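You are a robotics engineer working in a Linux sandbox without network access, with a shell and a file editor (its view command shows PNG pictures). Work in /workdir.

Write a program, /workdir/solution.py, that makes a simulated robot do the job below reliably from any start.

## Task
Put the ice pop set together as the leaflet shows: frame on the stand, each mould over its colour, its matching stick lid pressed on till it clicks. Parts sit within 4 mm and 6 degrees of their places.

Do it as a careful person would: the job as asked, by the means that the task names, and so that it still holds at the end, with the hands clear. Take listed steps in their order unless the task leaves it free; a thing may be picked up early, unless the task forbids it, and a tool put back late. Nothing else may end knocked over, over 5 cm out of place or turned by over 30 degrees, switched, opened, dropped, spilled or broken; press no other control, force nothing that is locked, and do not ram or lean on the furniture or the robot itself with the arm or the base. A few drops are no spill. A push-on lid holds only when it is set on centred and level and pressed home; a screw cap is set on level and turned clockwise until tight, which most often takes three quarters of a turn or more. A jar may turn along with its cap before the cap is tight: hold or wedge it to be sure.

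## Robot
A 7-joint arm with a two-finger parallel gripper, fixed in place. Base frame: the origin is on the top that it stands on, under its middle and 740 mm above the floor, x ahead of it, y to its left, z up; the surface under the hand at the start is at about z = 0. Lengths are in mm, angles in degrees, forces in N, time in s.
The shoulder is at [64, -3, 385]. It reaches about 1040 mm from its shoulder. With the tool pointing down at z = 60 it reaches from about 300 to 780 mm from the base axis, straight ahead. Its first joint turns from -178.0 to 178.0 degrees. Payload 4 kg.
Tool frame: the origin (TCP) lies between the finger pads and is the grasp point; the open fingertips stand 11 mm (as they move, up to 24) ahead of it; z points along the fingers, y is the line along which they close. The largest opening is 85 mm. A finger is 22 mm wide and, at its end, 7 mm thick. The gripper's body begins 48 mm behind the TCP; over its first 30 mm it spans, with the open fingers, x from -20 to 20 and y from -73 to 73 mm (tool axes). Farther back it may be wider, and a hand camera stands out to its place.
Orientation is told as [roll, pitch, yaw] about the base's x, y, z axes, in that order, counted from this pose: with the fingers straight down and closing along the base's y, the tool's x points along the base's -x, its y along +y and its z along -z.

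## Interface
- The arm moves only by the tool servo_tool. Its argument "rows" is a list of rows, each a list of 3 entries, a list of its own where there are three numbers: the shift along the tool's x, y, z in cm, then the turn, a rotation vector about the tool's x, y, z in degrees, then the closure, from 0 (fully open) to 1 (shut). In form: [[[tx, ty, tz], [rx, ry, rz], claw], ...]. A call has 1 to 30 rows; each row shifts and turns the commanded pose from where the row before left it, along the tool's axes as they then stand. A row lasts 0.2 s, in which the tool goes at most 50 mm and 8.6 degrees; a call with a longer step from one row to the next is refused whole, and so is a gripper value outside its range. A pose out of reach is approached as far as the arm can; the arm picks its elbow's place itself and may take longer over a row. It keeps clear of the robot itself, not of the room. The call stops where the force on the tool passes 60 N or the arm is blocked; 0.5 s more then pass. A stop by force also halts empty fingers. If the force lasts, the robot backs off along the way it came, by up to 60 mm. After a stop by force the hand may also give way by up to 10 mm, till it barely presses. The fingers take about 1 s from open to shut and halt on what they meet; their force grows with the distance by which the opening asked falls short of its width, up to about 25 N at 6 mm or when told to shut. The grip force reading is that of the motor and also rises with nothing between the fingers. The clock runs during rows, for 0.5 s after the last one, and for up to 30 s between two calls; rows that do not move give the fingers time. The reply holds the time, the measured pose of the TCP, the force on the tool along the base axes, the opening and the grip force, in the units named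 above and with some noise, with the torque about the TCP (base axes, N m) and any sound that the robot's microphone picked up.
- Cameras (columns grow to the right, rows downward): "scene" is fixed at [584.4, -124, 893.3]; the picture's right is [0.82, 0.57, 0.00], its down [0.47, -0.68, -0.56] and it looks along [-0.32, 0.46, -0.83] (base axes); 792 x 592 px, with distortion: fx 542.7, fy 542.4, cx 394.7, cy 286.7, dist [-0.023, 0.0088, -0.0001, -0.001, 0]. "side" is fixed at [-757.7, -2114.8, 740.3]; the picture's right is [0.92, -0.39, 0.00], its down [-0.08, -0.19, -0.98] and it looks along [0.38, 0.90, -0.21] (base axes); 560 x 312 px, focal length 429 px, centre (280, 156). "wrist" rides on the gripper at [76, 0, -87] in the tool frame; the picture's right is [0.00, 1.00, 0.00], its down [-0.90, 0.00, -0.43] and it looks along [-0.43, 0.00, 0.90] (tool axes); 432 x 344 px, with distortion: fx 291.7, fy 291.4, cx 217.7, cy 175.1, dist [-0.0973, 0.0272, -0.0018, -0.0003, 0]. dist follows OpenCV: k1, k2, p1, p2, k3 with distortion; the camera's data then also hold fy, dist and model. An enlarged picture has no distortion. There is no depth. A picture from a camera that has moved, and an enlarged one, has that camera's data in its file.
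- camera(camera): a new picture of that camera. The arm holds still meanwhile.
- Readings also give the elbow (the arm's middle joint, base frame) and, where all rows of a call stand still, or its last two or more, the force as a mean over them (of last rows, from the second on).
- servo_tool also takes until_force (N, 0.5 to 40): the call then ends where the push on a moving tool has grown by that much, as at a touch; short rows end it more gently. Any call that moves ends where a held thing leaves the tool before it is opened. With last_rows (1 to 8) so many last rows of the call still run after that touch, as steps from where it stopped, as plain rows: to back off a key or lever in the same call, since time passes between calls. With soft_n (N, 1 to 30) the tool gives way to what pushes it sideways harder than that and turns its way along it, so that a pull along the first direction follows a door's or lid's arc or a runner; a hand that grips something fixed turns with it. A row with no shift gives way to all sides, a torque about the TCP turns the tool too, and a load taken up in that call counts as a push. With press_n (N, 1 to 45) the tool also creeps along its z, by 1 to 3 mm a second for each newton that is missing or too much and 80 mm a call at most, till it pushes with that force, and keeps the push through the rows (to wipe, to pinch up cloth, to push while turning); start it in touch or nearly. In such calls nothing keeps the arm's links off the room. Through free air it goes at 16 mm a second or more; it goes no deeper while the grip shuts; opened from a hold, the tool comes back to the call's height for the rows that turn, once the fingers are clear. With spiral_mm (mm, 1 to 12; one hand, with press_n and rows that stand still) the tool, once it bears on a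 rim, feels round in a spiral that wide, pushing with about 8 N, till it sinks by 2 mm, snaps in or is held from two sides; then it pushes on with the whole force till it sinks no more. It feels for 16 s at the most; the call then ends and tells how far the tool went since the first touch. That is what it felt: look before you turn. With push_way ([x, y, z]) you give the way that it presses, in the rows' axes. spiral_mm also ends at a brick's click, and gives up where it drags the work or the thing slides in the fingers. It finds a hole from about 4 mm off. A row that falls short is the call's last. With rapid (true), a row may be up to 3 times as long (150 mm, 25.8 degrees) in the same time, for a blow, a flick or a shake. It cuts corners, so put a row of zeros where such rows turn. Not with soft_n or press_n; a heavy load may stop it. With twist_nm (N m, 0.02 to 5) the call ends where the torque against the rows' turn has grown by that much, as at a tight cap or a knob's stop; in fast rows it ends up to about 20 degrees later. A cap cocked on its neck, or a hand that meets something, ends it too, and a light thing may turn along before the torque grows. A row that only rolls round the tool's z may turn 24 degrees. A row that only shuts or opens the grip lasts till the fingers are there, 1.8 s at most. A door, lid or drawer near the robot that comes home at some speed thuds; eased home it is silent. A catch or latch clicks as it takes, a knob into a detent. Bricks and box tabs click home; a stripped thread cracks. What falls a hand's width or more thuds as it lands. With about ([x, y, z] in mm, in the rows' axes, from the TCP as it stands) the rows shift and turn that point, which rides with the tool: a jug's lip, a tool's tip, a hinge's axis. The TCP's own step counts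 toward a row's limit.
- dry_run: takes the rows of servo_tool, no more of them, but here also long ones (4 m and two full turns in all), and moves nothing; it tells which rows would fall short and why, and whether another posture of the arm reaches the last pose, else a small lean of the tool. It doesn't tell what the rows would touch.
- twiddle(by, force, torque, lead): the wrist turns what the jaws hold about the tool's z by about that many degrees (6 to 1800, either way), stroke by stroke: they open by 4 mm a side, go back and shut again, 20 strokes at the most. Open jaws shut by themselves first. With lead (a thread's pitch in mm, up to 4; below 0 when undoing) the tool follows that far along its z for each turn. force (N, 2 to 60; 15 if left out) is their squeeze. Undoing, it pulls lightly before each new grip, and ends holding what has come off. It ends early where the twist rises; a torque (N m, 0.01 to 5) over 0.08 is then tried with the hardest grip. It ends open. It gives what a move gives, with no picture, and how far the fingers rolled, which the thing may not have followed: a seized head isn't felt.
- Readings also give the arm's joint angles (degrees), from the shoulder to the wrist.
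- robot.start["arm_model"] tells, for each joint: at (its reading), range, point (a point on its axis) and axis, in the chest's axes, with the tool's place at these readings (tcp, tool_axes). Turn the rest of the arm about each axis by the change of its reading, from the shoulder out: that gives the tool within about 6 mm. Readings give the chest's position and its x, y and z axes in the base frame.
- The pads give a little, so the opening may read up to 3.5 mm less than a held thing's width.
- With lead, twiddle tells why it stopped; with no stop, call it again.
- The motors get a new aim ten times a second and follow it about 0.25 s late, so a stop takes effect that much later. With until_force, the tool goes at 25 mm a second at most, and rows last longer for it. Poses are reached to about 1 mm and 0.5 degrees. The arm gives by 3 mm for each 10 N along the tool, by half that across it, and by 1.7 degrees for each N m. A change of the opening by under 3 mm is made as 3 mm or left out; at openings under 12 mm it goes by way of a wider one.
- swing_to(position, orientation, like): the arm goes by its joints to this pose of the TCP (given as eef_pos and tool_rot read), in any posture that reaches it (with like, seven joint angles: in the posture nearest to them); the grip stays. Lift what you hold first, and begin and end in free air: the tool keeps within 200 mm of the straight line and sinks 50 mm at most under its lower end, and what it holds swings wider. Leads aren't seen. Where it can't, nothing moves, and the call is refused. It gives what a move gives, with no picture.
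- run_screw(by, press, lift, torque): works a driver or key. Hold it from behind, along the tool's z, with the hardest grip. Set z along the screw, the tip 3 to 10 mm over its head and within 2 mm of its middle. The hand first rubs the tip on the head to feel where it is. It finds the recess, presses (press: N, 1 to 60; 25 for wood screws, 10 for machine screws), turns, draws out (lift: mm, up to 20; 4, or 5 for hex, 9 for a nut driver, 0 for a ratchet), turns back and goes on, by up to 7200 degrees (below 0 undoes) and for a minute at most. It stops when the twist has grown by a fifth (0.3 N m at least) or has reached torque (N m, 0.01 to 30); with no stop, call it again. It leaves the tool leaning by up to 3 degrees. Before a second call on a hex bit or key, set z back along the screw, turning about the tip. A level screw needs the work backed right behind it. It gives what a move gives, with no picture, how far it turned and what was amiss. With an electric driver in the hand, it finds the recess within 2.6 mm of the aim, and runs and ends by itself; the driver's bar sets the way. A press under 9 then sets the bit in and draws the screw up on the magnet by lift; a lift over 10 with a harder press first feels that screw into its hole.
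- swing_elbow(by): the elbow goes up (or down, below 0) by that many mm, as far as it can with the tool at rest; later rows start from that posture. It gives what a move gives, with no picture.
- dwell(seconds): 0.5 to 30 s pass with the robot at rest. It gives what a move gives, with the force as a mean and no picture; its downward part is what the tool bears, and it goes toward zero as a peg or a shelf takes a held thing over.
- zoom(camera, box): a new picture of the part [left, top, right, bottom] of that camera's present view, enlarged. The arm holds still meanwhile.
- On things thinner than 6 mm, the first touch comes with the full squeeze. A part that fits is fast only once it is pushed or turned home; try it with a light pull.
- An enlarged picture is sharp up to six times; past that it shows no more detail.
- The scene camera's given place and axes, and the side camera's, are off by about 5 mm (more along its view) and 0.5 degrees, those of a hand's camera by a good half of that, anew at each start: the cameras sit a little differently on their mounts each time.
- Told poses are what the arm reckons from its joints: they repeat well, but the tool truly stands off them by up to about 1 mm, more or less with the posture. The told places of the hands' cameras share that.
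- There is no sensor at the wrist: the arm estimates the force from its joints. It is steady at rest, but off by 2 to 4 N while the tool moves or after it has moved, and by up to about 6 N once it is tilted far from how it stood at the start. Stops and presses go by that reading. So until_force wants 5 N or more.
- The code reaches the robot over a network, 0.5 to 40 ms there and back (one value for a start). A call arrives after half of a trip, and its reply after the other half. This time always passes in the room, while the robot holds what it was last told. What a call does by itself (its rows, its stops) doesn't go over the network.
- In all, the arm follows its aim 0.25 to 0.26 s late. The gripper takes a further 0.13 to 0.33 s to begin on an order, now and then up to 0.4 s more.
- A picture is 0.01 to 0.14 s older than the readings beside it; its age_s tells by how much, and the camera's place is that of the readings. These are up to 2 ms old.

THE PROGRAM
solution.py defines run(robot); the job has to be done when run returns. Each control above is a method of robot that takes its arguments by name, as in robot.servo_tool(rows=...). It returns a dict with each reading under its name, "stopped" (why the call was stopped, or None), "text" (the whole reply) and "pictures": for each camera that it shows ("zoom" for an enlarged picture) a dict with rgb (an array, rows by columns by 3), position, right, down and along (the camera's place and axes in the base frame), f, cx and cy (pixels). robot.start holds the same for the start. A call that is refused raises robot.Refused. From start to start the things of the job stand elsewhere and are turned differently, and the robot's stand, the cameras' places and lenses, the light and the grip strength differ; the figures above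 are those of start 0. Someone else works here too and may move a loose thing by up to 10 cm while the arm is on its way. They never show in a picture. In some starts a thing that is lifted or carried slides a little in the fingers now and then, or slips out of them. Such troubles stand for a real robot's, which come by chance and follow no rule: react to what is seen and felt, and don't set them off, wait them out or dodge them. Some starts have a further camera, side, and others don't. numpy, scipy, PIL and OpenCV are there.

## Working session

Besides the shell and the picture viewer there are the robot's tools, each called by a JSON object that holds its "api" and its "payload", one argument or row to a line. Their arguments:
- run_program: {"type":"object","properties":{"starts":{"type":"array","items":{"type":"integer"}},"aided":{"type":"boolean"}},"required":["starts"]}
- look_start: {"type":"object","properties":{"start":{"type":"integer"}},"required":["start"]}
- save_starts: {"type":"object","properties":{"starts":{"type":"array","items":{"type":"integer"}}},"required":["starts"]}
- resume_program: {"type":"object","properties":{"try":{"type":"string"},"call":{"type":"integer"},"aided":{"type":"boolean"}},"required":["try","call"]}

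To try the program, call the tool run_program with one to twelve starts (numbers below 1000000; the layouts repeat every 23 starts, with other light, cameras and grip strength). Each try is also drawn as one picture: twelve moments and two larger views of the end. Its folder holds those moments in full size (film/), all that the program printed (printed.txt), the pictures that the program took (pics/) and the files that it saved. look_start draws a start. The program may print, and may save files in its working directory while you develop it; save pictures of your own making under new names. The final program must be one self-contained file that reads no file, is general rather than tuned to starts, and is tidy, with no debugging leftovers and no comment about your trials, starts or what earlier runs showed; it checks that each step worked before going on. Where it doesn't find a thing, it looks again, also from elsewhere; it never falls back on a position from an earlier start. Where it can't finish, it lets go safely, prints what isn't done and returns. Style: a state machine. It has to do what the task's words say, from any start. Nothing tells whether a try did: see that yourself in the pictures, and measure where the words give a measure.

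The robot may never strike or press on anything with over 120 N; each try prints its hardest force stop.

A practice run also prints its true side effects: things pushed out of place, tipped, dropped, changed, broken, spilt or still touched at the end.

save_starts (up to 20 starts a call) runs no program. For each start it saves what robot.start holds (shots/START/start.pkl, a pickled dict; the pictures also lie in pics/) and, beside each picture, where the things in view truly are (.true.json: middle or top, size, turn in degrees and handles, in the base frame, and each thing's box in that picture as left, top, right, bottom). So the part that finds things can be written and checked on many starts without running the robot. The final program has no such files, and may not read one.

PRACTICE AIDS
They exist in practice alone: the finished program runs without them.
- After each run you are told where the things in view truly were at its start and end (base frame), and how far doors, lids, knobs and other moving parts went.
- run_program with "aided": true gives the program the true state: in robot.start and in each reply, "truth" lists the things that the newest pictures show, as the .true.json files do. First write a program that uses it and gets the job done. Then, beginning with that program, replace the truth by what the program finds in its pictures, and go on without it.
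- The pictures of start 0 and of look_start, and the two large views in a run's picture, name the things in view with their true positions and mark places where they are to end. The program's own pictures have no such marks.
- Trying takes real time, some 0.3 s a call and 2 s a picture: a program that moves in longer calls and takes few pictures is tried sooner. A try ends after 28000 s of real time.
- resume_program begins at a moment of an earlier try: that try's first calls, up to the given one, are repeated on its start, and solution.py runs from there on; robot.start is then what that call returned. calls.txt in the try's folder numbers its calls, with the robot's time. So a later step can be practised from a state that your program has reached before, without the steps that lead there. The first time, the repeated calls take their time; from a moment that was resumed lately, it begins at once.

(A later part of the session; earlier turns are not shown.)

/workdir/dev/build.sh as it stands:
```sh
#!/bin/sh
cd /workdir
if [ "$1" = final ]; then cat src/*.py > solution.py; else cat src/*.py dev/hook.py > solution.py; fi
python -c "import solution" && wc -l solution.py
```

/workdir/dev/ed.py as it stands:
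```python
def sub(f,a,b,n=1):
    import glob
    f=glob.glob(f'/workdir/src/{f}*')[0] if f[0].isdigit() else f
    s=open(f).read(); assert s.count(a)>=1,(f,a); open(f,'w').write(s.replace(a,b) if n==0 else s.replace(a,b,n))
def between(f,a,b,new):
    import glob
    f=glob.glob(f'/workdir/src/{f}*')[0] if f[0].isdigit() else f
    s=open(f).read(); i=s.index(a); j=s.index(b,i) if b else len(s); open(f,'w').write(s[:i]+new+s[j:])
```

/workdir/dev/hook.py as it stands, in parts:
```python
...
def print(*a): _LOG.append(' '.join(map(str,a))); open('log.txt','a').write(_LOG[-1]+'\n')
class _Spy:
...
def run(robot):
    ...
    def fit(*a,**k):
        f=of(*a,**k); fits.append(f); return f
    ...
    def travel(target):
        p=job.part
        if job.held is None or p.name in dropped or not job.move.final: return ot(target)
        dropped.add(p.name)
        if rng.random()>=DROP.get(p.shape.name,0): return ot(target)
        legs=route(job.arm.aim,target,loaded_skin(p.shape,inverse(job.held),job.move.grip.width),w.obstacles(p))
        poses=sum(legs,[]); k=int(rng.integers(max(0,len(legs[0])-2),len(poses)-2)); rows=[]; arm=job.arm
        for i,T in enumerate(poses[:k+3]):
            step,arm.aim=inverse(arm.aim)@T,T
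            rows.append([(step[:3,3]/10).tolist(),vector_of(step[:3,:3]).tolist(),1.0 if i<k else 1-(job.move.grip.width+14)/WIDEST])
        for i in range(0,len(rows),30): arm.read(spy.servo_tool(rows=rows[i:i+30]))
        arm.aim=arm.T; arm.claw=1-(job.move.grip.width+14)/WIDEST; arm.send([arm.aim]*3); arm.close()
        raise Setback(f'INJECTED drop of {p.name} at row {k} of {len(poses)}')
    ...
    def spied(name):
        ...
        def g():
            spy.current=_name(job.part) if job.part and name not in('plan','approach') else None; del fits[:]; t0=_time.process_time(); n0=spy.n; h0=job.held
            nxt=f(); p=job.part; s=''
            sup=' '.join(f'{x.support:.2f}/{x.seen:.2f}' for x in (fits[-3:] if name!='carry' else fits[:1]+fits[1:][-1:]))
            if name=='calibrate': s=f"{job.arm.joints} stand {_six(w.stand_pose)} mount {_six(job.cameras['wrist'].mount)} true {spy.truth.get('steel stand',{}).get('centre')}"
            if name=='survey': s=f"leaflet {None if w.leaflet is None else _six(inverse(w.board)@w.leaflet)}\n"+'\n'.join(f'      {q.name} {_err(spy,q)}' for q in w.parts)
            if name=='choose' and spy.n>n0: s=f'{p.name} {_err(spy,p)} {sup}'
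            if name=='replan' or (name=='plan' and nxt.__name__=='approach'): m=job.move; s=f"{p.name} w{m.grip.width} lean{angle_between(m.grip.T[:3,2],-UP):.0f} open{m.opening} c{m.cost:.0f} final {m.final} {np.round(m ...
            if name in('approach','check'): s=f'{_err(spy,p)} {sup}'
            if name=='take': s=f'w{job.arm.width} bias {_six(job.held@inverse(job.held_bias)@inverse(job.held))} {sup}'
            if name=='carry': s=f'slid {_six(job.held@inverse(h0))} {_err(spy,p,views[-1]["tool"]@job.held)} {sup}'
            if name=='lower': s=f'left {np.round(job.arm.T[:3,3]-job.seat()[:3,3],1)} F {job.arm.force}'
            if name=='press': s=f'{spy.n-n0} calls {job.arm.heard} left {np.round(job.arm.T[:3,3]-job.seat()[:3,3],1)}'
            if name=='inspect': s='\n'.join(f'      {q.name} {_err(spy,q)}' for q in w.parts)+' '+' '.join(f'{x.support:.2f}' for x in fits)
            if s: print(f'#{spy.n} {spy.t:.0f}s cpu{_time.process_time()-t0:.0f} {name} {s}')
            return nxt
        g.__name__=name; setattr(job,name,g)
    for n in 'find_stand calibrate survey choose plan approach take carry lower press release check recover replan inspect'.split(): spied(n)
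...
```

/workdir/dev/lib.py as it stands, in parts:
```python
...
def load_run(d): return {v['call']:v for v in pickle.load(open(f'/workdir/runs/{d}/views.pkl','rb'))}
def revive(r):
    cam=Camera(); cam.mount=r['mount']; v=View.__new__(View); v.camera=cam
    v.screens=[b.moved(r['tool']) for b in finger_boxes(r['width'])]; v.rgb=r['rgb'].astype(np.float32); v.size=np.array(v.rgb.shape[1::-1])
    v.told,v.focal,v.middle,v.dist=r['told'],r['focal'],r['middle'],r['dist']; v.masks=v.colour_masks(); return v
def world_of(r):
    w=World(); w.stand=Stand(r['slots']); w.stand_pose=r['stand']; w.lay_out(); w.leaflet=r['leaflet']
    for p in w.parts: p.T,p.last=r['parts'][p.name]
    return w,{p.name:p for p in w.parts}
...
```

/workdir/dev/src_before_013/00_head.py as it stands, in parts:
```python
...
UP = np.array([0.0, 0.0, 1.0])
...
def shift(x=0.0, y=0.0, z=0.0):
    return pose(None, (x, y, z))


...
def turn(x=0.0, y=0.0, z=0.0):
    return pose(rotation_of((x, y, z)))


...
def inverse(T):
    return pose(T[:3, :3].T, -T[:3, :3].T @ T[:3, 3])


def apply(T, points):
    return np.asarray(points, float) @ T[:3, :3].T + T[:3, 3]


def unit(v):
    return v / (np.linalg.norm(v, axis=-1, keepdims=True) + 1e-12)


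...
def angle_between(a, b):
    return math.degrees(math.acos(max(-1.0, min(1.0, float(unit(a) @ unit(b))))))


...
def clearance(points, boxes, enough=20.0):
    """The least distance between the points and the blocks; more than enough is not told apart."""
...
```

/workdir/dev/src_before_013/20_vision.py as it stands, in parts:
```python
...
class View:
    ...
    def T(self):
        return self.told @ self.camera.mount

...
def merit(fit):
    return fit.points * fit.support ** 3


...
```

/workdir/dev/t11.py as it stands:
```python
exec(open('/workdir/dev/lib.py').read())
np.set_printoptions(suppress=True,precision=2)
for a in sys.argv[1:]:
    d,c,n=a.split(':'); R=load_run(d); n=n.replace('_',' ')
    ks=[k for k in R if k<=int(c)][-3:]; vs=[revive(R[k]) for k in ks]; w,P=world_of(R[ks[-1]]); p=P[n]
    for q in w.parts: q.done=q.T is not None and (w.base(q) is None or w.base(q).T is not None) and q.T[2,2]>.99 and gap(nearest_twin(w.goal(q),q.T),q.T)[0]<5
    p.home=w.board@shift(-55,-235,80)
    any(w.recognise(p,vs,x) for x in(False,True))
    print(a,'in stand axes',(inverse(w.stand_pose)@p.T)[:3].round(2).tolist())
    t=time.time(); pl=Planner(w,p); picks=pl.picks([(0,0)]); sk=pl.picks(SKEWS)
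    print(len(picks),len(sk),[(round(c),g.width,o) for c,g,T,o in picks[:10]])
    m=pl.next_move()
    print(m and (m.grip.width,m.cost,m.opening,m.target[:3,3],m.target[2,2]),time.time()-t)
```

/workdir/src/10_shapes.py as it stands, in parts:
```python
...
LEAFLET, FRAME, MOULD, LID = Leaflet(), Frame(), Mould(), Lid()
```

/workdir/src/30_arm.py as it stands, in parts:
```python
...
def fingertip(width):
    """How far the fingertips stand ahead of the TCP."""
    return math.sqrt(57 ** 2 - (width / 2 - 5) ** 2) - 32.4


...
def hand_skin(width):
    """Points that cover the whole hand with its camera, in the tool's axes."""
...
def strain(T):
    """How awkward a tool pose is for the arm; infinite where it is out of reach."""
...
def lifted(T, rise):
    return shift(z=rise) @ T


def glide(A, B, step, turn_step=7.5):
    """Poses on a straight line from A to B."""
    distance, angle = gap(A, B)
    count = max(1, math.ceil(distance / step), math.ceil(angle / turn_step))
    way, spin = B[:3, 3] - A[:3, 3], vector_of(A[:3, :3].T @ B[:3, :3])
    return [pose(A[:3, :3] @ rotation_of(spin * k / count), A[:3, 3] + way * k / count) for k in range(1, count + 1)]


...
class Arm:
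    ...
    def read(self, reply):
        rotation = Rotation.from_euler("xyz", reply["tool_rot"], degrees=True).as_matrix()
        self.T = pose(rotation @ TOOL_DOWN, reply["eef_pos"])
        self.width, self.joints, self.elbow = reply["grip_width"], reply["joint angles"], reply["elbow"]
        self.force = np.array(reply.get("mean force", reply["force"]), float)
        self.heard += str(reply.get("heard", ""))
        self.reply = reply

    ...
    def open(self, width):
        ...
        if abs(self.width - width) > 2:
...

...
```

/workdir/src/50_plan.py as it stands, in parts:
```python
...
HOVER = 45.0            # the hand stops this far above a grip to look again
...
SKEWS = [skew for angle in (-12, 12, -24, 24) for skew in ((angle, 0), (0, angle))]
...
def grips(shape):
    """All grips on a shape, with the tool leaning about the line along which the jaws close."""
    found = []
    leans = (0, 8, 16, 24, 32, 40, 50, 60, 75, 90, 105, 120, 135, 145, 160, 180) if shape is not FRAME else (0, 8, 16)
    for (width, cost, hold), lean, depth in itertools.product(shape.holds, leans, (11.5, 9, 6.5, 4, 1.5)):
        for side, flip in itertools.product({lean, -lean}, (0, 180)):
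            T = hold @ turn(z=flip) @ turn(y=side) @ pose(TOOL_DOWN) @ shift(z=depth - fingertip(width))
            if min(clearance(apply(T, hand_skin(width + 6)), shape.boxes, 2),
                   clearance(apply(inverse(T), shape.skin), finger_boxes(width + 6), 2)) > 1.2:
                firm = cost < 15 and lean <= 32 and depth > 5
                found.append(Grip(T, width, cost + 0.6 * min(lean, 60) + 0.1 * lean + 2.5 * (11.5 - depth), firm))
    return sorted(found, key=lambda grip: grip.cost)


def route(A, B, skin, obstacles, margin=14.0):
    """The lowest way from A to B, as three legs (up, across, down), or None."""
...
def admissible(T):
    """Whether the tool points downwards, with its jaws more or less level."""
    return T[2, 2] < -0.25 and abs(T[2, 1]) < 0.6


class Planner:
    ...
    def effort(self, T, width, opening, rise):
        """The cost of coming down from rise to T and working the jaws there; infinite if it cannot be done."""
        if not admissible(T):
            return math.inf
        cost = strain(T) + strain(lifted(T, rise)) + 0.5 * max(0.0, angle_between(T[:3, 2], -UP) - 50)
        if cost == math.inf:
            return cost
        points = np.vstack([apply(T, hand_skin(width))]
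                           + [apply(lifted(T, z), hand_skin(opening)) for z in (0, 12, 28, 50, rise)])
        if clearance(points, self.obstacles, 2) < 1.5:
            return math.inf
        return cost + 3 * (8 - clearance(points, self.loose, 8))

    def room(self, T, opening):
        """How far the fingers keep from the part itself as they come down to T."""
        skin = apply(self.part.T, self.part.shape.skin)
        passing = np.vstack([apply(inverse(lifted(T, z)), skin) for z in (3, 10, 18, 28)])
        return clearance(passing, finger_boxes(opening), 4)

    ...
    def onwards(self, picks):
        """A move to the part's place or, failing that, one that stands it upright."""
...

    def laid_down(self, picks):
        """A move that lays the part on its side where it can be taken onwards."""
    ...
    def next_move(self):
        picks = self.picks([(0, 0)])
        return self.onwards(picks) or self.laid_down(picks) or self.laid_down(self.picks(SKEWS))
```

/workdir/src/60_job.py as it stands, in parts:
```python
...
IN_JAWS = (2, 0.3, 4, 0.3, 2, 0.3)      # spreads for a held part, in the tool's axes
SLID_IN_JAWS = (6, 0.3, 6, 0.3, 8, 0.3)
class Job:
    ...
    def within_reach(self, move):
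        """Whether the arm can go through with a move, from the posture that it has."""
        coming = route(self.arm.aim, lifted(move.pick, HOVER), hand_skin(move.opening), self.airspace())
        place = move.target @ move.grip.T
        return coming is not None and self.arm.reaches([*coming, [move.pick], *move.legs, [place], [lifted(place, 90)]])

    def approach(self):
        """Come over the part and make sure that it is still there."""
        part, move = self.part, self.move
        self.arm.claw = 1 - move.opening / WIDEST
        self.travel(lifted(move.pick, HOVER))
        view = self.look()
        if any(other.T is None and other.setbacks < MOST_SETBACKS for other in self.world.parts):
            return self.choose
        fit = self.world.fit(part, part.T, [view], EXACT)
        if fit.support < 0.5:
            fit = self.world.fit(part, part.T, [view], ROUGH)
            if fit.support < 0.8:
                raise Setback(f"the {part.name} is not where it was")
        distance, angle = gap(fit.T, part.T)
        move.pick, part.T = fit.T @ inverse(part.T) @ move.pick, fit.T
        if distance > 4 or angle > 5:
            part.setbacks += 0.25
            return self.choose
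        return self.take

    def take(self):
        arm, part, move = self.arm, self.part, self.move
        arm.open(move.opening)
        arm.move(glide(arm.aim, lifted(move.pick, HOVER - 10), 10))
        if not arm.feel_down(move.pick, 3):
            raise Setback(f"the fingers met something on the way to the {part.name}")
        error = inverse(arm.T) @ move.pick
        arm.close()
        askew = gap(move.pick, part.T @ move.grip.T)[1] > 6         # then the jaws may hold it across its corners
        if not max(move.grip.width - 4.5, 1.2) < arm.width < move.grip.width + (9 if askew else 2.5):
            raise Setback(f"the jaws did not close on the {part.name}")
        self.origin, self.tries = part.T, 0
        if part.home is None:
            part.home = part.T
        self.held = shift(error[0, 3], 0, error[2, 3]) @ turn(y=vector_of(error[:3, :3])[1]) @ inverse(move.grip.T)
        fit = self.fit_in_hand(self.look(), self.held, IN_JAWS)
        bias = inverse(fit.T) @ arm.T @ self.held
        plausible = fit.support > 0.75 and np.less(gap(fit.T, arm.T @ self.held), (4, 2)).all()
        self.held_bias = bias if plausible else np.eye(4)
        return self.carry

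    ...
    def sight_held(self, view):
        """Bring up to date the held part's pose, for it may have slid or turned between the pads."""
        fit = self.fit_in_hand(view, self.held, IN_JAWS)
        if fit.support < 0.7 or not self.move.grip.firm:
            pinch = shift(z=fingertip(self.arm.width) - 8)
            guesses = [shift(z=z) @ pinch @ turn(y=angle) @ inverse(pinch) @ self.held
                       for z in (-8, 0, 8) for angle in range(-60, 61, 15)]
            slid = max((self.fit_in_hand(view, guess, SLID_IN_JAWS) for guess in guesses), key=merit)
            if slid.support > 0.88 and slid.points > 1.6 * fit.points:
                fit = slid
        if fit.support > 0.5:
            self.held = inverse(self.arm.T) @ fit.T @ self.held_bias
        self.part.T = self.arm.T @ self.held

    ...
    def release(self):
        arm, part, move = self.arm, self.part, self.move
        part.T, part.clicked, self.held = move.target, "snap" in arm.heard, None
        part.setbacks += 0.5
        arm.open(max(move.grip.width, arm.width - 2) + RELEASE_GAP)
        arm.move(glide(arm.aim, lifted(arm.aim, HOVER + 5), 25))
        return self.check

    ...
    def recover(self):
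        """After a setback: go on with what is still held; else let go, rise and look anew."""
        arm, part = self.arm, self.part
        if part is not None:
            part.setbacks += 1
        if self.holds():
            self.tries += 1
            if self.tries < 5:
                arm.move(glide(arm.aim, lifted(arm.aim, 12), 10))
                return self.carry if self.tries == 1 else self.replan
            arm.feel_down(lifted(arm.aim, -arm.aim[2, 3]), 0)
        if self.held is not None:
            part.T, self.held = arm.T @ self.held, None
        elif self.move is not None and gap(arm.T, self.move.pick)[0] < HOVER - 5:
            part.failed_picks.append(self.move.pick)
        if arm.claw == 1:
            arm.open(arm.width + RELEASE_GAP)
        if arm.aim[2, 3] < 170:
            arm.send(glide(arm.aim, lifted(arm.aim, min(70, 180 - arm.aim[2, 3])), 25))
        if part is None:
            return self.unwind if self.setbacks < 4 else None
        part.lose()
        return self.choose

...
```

View /workdir/dev/g.png

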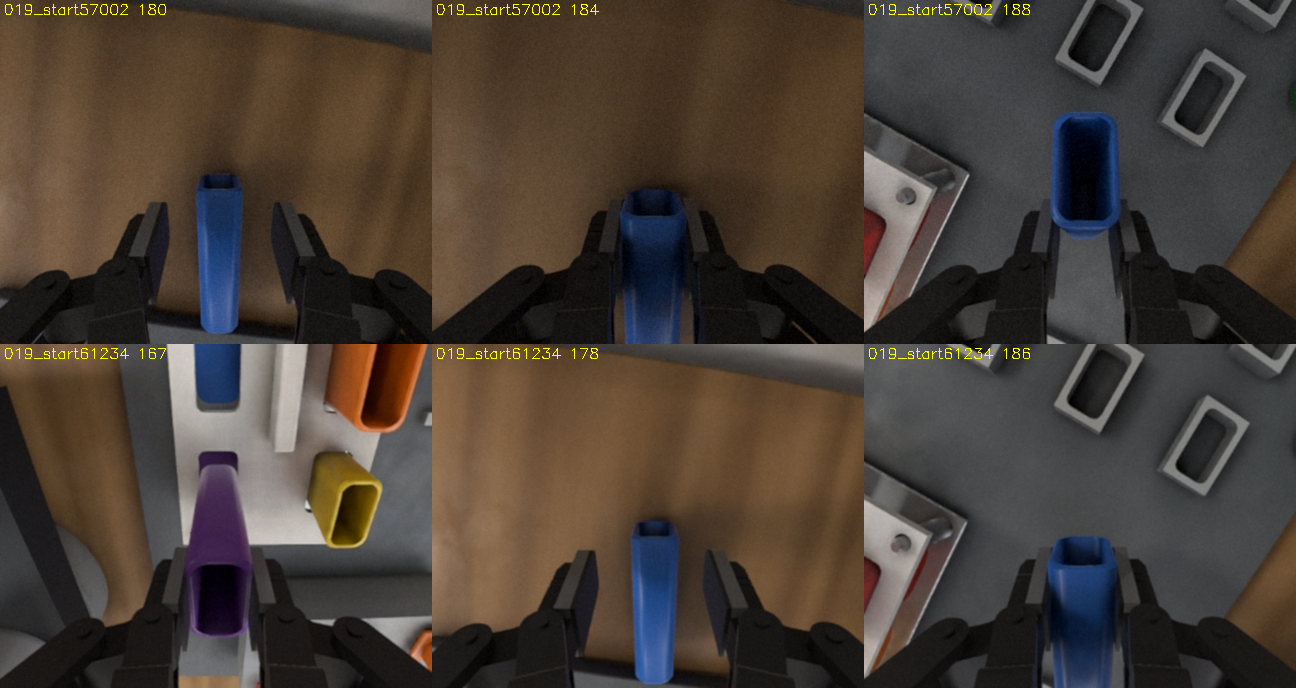

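```bash
cd /workdir; cat > dev/t13.py <<'E'
exec(open('/workdir/dev/lib.py').read())
np.set_printoptions(suppress=True,precision=2)
import types
for a in sys.argv[1:]:
    d,c=a.split(':'); R=load_run(d); r=R[max(k for k in R if k<=int(c))]; v=revive(r); w,P=world_of(r); p=P[r['part']]
    held=r['held']; tool=r['tool']; pinch=shift(z=fingertip(r['width'])-8)
    f0=w.fit(p,tool@held,[v],IN_JAWS,6,tool[:3,:3]); print(a,f'base {f0.support:.2f} {f0.points:.0f}')
    res=[]; t=time.time()
    for x in(-8,0,8):
      for z in (-8,0,8):
        for an in range(-90,91,15):
            f=w.fit(p,tool@shift(x=x,z=z)@pinch@turn(y=an)@inverse(pinch)@held,[v],SLID_IN_JAWS,6,tool[:3,:3]); res.append((merit(f),x,z,an,f))
    print(time.time()-t)
    name=p.colour+(' pop mould' if p.shape is MOULD else ' stick lid'); tr=r['truth'][name]
    for m,x,z,an,f in sorted(res,key=lambda r:-r[0])[:6]: print(f'  {m:.0f} {x} {z} {an} sup {f.support:.2f} pts {f.points:.0f} seen {f.seen:.2f}',apply(f.T,(0,0,42.5 if p.shape is MOULD else -14))-tr['centre'],round(angle_between(f.T[:3,2],UP)),tr['tilt'])
E
python3 dev/t13.py 019_start57002:188 019_start57002:198 019_start57002:208 019_start61234:186
```

```text
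019_start57002:188 base 0.28 20
3.0190842151641846
  16 8 8 30 sup 0.70 pts 45 seen 1.00 [ 4.4  -7.84  6.08] 39 25
  8 8 0 -45 sup 0.63 pts 33 seen 0.47 [  6.91 -12.53  45.63] 126 25
  8 8 8 -60 sup 0.61 pts 35 seen 0.52 [ 5.48 -9.98 45.94] 129 25
  8 8 0 -60 sup 0.61 pts 35 seen 0.52 [ 5.32 -9.74 46.57] 130 25
  8 8 8 -45 sup 0.61 pts 34 seen 0.49 [  6.64 -12.01  44.22] 124 25
  7 8 -8 -60 sup 0.60 pts 33 seen 0.49 [  6.29 -11.43  48.72] 132 25
019_start57002:198 base 0.28 19
2.9385175704956055
  16 8 8 30 sup 0.71 pts 45 seen 1.00 [ 4.6  -8.01  6.46] 39 26
  9 8 8 -60 sup 0.63 pts 37 seen 0.53 [ 5.52 -9.56 46.24] 130 26
  9 8 0 -60 sup 0.62 pts 38 seen 0.55 [ 5.44 -9.5  46.39] 130 26
  8 8 8 -45 sup 0.61 pts 34 seen 0.50 [  6.77 -11.78  44.61] 125 26
  6 8 -8 -45 sup 0.60 pts 29 seen 0.44 [  8.7  -15.1   49.09] 128 26
  6 8 0 -45 sup 0.60 pts 29 seen 0.44 [  8.95 -15.54  47.64] 126 26
019_start57002:208 base 0.29 20
3.0306544303894043
  15 8 8 30 sup 0.70 pts 45 seen 1.00 [ 4.41 -7.65  6.43] 39 25
  9 8 8 -60 sup 0.62 pts 36 seen 0.53 [ 5.56 -9.66 45.92] 129 25
  8 8 8 -45 sup 0.62 pts 34 seen 0.49 [  6.67 -11.64  44.37] 124 25
  8 8 0 -60 sup 0.60 pts 37 seen 0.54 [ 5.39 -9.36 46.15] 129 25
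  7 0 8 -60 sup 0.63 pts 27 seen 0.38 [  9.89 -17.28  51.  ] 130 25
  6 8 -8 -45 sup 0.59 pts 30 seen 0.45 [  8.28 -14.48  48.61] 128 25
019_start61234:186 base 0.89 72
3.4477808475494385
  51 -8 8 -15 sup 0.89 pts 72 seen 0.50 [-1.36 -0.54  0.15] 90 89
  51 0 0 0 sup 0.89 pts 72 seen 0.50 [-1.37 -0.53  0.18] 90 89
  51 0 -8 -15 sup 0.89 pts 71 seen 0.50 [-1.42 -0.45  0.71] 90 89
  50 0 8 0 sup 0.89 pts 71 seen 0.49 [-1.36 -0.56 -0.03] 90 89
  50 0 -8 0 sup 0.89 pts 71 seen 0.49 [-1.39 -0.49  0.36] 90 89
  50 -8 8 0 sup 0.89 pts 71 seen 0.49 [-1.34 -0.58 -0.12] 90 89
```

```bash
cd /workdir; sed -i 's/for x in(-8,0,8):/for x in(-14,0,14):/; s/for z in (-8,0,8):/for z in (-8,0,8,16):/; s/range(-90,91,15)/range(-75,76,15)/' dev/t13.py; python3 dev/t13.py 019_start57002:188 019_start57002:198 019_start57002:208
```

```text
019_start57002:188 base 0.28 20
2.683558225631714
  61 14 16 60 sup 0.98 pts 65 seen 1.00 [ 0.55 -1.04  1.34] 28 25
  61 14 16 45 sup 0.98 pts 64 seen 1.00 [ 0.78 -1.45  1.91] 29 25
  60 14 8 45 sup 0.98 pts 64 seen 1.00 [ 0.88 -1.62  2.22] 29 25
  59 14 16 75 sup 0.97 pts 64 seen 1.00 [ 0.29 -0.57  0.64] 27 25
  57 14 8 30 sup 0.97 pts 63 seen 1.00 [ 1.07 -1.95  2.85] 30 25
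  21 14 8 -45 sup 0.76 pts 49 seen 0.59 [ 4.53 -8.3  43.88] 128 25
019_start57002:198 base 0.28 19
2.636608600616455
  60 14 16 60 sup 0.98 pts 64 seen 1.00 [ 0.71 -1.29  1.59] 28 26
  60 14 16 45 sup 0.98 pts 64 seen 1.00 [ 0.93 -1.68  2.14] 29 26
  59 14 8 45 sup 0.98 pts 63 seen 1.00 [ 1.02 -1.83  2.44] 29 26
  57 14 8 30 sup 0.97 pts 64 seen 1.00 [ 1.23 -2.2   3.12] 30 26
  37 14 16 75 sup 0.85 pts 61 seen 1.00 [ 0.39 -0.75  1.18] 26 26
  24 14 0 30 sup 0.78 pts 50 seen 1.00 [ 2.6  -4.57  4.69] 34 26
019_start57002:208 base 0.29 20
2.6948328018188477
  61 14 16 60 sup 0.98 pts 65 seen 1.00 [ 0.52 -0.81  1.55] 27 25
  61 14 16 45 sup 0.98 pts 64 seen 1.00 [ 0.77 -1.26  2.25] 28 25
  60 14 8 45 sup 0.98 pts 64 seen 1.00 [ 0.87 -1.43  2.57] 29 25
  58 14 8 30 sup 0.97 pts 63 seen 1.00 [ 1.06 -1.77  3.13] 30 25
  39 14 16 75 sup 0.85 pts 62 seen 1.00 [ 0.13 -0.11  0.88] 26 25
  23 14 0 30 sup 0.78 pts 50 seen 1.00 [ 2.52 -4.33  4.87] 34 25
```

```bash
cd /workdir; python3 - <<'E'
exec(open('/workdir/dev/ed.py').read())
sub('30','''def glide(A, B''','''def backed(T, distance):
    """A tool pose drawn back as nearly upwards as it can go without the open jaws moving along their line."""
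    return shift(*distance * unit(UP - T[2, 1] * T[:3, 1])) @ T


def glide(A, B''')
sub('50','''    return T[2, 2] < -0.25 and abs(T[2, 1]) < 0.6''','''    return T[2, 2] < -0.25 and abs(T[2, 1]) < 0.82''')
sub('50','''"""Whether the tool points downwards, with its jaws more or less level."""''','''"""Whether the tool points downwards, with the line of its jaws not too steep."""''')
between('50','''        cost = strain(T) + strain(lifted(T, rise))''','''        if clearance(points, self.obstacles, 2)''','''        above = lifted(backed(T, HOVER), rise - HOVER)
        cost = strain(T) + strain(above) + 0.5 * max(0.0, angle_between(T[:3, 2], -UP) - 50) + 40 * abs(T[2, 1])
        if cost == math.inf:
            return cost
        passing = [above] + [backed(T, distance) for distance in (0, 12, 28, 50)]
        points = np.vstack([apply(T, hand_skin(width))] + [apply(P, hand_skin(opening)) for P in passing])
''')
sub('50','''apply(inverse(lifted(T, z)), skin) for z in (3, 10, 18, 28)''','''apply(inverse(backed(T, distance)), skin) for distance in (3, 10, 18, 28)''')
sub('50','''        return self.onwards(picks) or self.laid_down(picks) or self.laid_down(self.picks(SKEWS))
''','''        move = self.onwards(picks) or self.laid_down(picks)
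        if move is None:
            picks = self.picks(SKEWS)
            move = self.laid_down(picks) or self.onwards(picks)
        return move
''')
sub('50','''    leans = (0, 8, 16, 24, 32, 40, 50, 60, 75, 90, 105, 120, 135, 145, 160, 180) if shape is not FRAME else (0, 8, 16)
''','''    leans = (0, 8, 16, 24, 32) + (() if shape is FRAME else (40, 50, 60, 75, 90, 105, 120, 135, 145, 160, 180))
''')
sub('50','''firm = cost < 15 and lean <= 32 and depth > 5''','''firm = shape is FRAME or (cost < 15 and lean <= 32 and depth > 5)''')
sub('60','''route(self.arm.aim, lifted(move.pick, HOVER),''','''route(self.arm.aim, backed(move.pick, HOVER),''')
sub('60','''self.travel(lifted(move.pick, HOVER))''','''self.travel(backed(move.pick, HOVER))''')
sub('60','''glide(arm.aim, lifted(move.pick, HOVER - 10), 10)''','''glide(arm.aim, backed(move.pick, HOVER - 10), 10)''')
sub('60','''glide(arm.aim, lifted(arm.aim, HOVER + 5), 25)''','''glide(arm.aim, backed(arm.aim, HOVER + 5), 25)''')
sub('60','''glide(arm.aim, lifted(arm.aim, min(70, 180 - arm.aim[2, 3])), 25)''','''glide(arm.aim, backed(arm.aim, min(70, 180 - arm.aim[2, 3])), 25)''')
sub('60','''            guesses = [shift(z=z) @ pinch @ turn(y=angle) @ inverse(pinch) @ self.held
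                       for z in (-8, 0, 8) for angle in range(-60, 61, 15)]
''','''            guesses = [shift(x=x, z=z) @ pinch @ turn(y=angle) @ inverse(pinch) @ self.held
                       for x in (-14, 0, 14) for z in (-8, 0, 8, 16) for angle in range(-75, 76, 15)]
''')
E
python3 dev/t11.py 019_start777001:73:frame 016_start4:463:green_mould 016_start14:108:yellow_mould 018_start1:253:red_mould; nproc; cat dev/t2.py | tail -22
```

```text
019_start777001:73:frame in stand axes [[-1.0, 0.0, -0.0, -8.09], [-0.0, -0.73, 0.69, 74.87], [-0.0, 0.69, 0.73, 39.27]]
40 60 [(48, 12, 34), (30, 12, 34), (54, 12, 34), (36, 12, 34), (59, 12, 34), (41, 12, 34), (59, 12, 34), (41, 12, 34), (60, 12, 34), (42, 12, 34)]
(12, np.float64(30.818267541026053), 34, array([274.99, 369.99,  66.08]), np.float64(0.9999999865351763)) 0.6749942302703857
016_start4:463:green_mould in stand axes [[0.02, -0.01, 1.0, -292.0], [0.93, 0.35, -0.02, 133.16], [-0.35, 0.93, 0.02, 8.65]]
1 5 [(158, 43, 65)]
(43, np.float64(242.55458915082392), 65, array([424.81, 482.75,  24.45]), np.float64(0.0174524064372836)) 32.62138032913208
016_start14:108:yellow_mould in stand axes [[0.05, -0.03, 1.0, 4.9], [0.97, -0.24, -0.05, 109.42], [0.24, 0.97, 0.02, 7.95]]
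0 60 []
(44, np.float64(217.74953932800923), 58, array([425.15, 481.94,  24.45]), np.float64(0.0174524064372836)) 68.83800315856934
018_start1:253:red_mould in stand axes [[0.07, -0.0, 1.0, -74.25], [0.98, 0.21, -0.07, 83.0], [-0.21, 0.98, 0.02, 7.11]]
0 0 []
None 82.15337681770325
2
    w.frame.T=w.board@shift(105,0,28)@turn(z=90)
    for c,(v,u) in dict(blue=(-55,-235),yellow=(20,-235),orange=(95,-235),red=(-55,-320),purple=(20,-320),green=(95,-320)).items():
        w.lids[c].T=w.board@shift(v,u,80)@turn(z=90)
        t=tr[c+' pop mould']
        if t['tilt']<5: w.moulds[c].T=shift(*t['centre'][:2],14)@turn(z=t['yaw'])
        else:
            out=np.array(t['centre'])-w.board[:3,3]
            o=[shift(*t['centre'][:2],t['centre'][2]+.5)@turn(z=t['yaw']+k)@(turn(x=89) if t['centre'][2]<15 else turn(y=89))@shift(z=-42.5) for k in((0,180))]
            w.moulds[c].T=max(o,key=lambda T:T[:3,2]@out)
    return w
if __name__=='__main__':
  for i in map(int,sys.argv[1:]):
    w=true_world(i); out=[]
    for p in w.parts:
        for k in range(5):
            t=time.time(); m=Planner(w,p).next_move()
            if m is None: out.append(f'{p.name}: NONE {np.round(p.middle())} {time.time()-t:.0f}s'); p.T=w.goal(p); break
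            g=m.grip
            if g.cost>0 or time.time()-t>2: out.append(f"{p.name}: w{g.width} lean{angle_between(g.T[:3,2],-UP):.0f} tilt{angle_between(m.pick[:3,2],-UP):.0f} c{m.cost:.0f} {'' if m.final else '->'+str(np.round(apply(inverse(w.board),m.target[:3,3])))} {time.time()-t:.0f}s")
            p.T=m.target
            if m.final: break
    print(i,' | '.join(out),flush=True)
```

```bash
cd /workdir; grep -n "backed" src/*.py | cut -c1-170; dev/build.sh; grep -n "^_LOG" solution.py; timeout 500 python3 dev/t2.py 0 1 6 8 9 10 | cut -c1-330
```

```text
src/30_arm.py:88:def backed(T, distance):
src/50_plan.py:86:        above = lifted(backed(T, HOVER), rise - HOVER)
src/50_plan.py:90:        passing = [above] + [backed(T, distance) for distance in (0, 12, 28, 50)]
src/50_plan.py:99:        passing = np.vstack([apply(inverse(backed(T, distance)), skin) for distance in (3, 10, 18, 28)])
src/60_job.py:256:        coming = route(self.arm.aim, backed(move.pick, HOVER), hand_skin(move.opening), self.airspace())
src/60_job.py:264:        self.travel(backed(move.pick, HOVER))
src/60_job.py:283:        arm.move(glide(arm.aim, backed(move.pick, HOVER - 10), 10))
src/60_job.py:380:        arm.move(glide(arm.aim, backed(arm.aim, HOVER + 5), 25))
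src/60_job.py:411:            arm.send(glide(arm.aim, backed(arm.aim, min(70, 180 - arm.aim[2, 3])), 25))
1841 solution.py
1742:_LOG=[]; DROP={}; DROP_SEED=0
0 yellow mould: w24 lean8 tilt8 c10  2s | red mould: w24 lean16 tilt16 c15  0s | purple mould: w24 lean8 tilt8 c20  0s | blue mould: w24 lean24 tilt24 c22  1s | green mould: w44 lean135 tilt46 c205 ->[ 54. 157.  24.] 9s | green mould: w44 lean32 tilt57 c75 ->[ 75. 120.  14.] 2s | yellow lid: w12 lean0 tilt0 c15  3s | red lid: w2
1 red mould: w42 lean105 tilt16 c197 ->[114. 157.  24.] 9s | red mould: w44 lean50 tilt39 c78 ->[ 75. 120.  14.] 2s | purple mould: w24 lean8 tilt8 c9  0s | purple lid: w12 lean8 tilt8 c23  0s | blue lid: w26 lean8 tilt8 c33  0s
6 red mould: w24 lean8 tilt8 c8  0s | blue mould: w44 lean145 tilt56 c263 ->[96. 83. 24.] 14s | blue mould: w44 lean75 tilt14 c97 ->[ 75. 120.  14.] 1s | green mould: w24 lean32 tilt32 c23  0s | red lid: w12 lean8 tilt8 c27  0s
8 yellow mould: w24 lean8 tilt8 c11  0s | red mould: w42 lean105 tilt16 c206 ->[ 54. 157.  24.] 9s | red mould: w44 lean50 tilt39 c77 ->[ 75. 120.  14.] 2s | purple mould: w24 lean8 tilt8 c10  0s | blue mould: w24 lean105 tilt16 c98 ->[96. 83. 34.] 7s | blue mould: w24 lean32 tilt57 c50  0s | purple lid: w12 lean8 tilt8 c23  0s 
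9 yellow mould: w44 lean120 tilt31 c195 ->[114. 157.  24.] 9s | yellow mould: w44 lean50 tilt39 c83 ->[ 75. 120.  14.] 2s | orange mould: w24 lean8 tilt8 c10  0s | red mould: w24 lean16 tilt16 c13  1s | blue mould: w44 lean135 tilt46 c204 ->[ 54. 157.  24.] 9s | blue mould: w44 lean32 tilt57 c75 ->[ 75. 120.  14.] 2s | red lid: 
10 red mould: w24 lean8 tilt8 c8  0s | purple mould: w24 lean8 tilt8 c13  0s | blue mould: w44 lean135 tilt46 c229 ->[ 54. 157.  24.] 16s | blue mould: w44 lean32 tilt57 c75 ->[ 75. 120.  14.] 2s | green mould: w44 lean145 tilt56 c220 ->[96. 83. 24.] 9s | green mould: w44 lean50 tilt39 c82 ->[ 75. 120.  14.] 2s | red lid: w26 le
```

```bash
cd /workdir; python3 - <<'E'
exec(open('/workdir/dev/ed.py').read())
h='/workdir/dev/hook.py'
sub(h,'DROP={}; DROP_SEED=0','DROP={"frame":1.0}; DROP_SEED=1; STOP="frame"')
sub(h,'''            return nxt
''','''            if STOP=='frame' and w.frame.done: print('STOP frame done'); return None
            return nxt
''')
sub(h,'''len(poses)-2)); rows=[]''','''len(poses)-(0 if p.shape is FRAME else 2))); rows=[]''')
sub(h,'''for i,T in enumerate(poses[:k+3]):''','''for i,T in enumerate((poses+poses[-1:]*3)[:k+3]):''')
E
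dev/build.sh
```

```text
1842 solution.py
```

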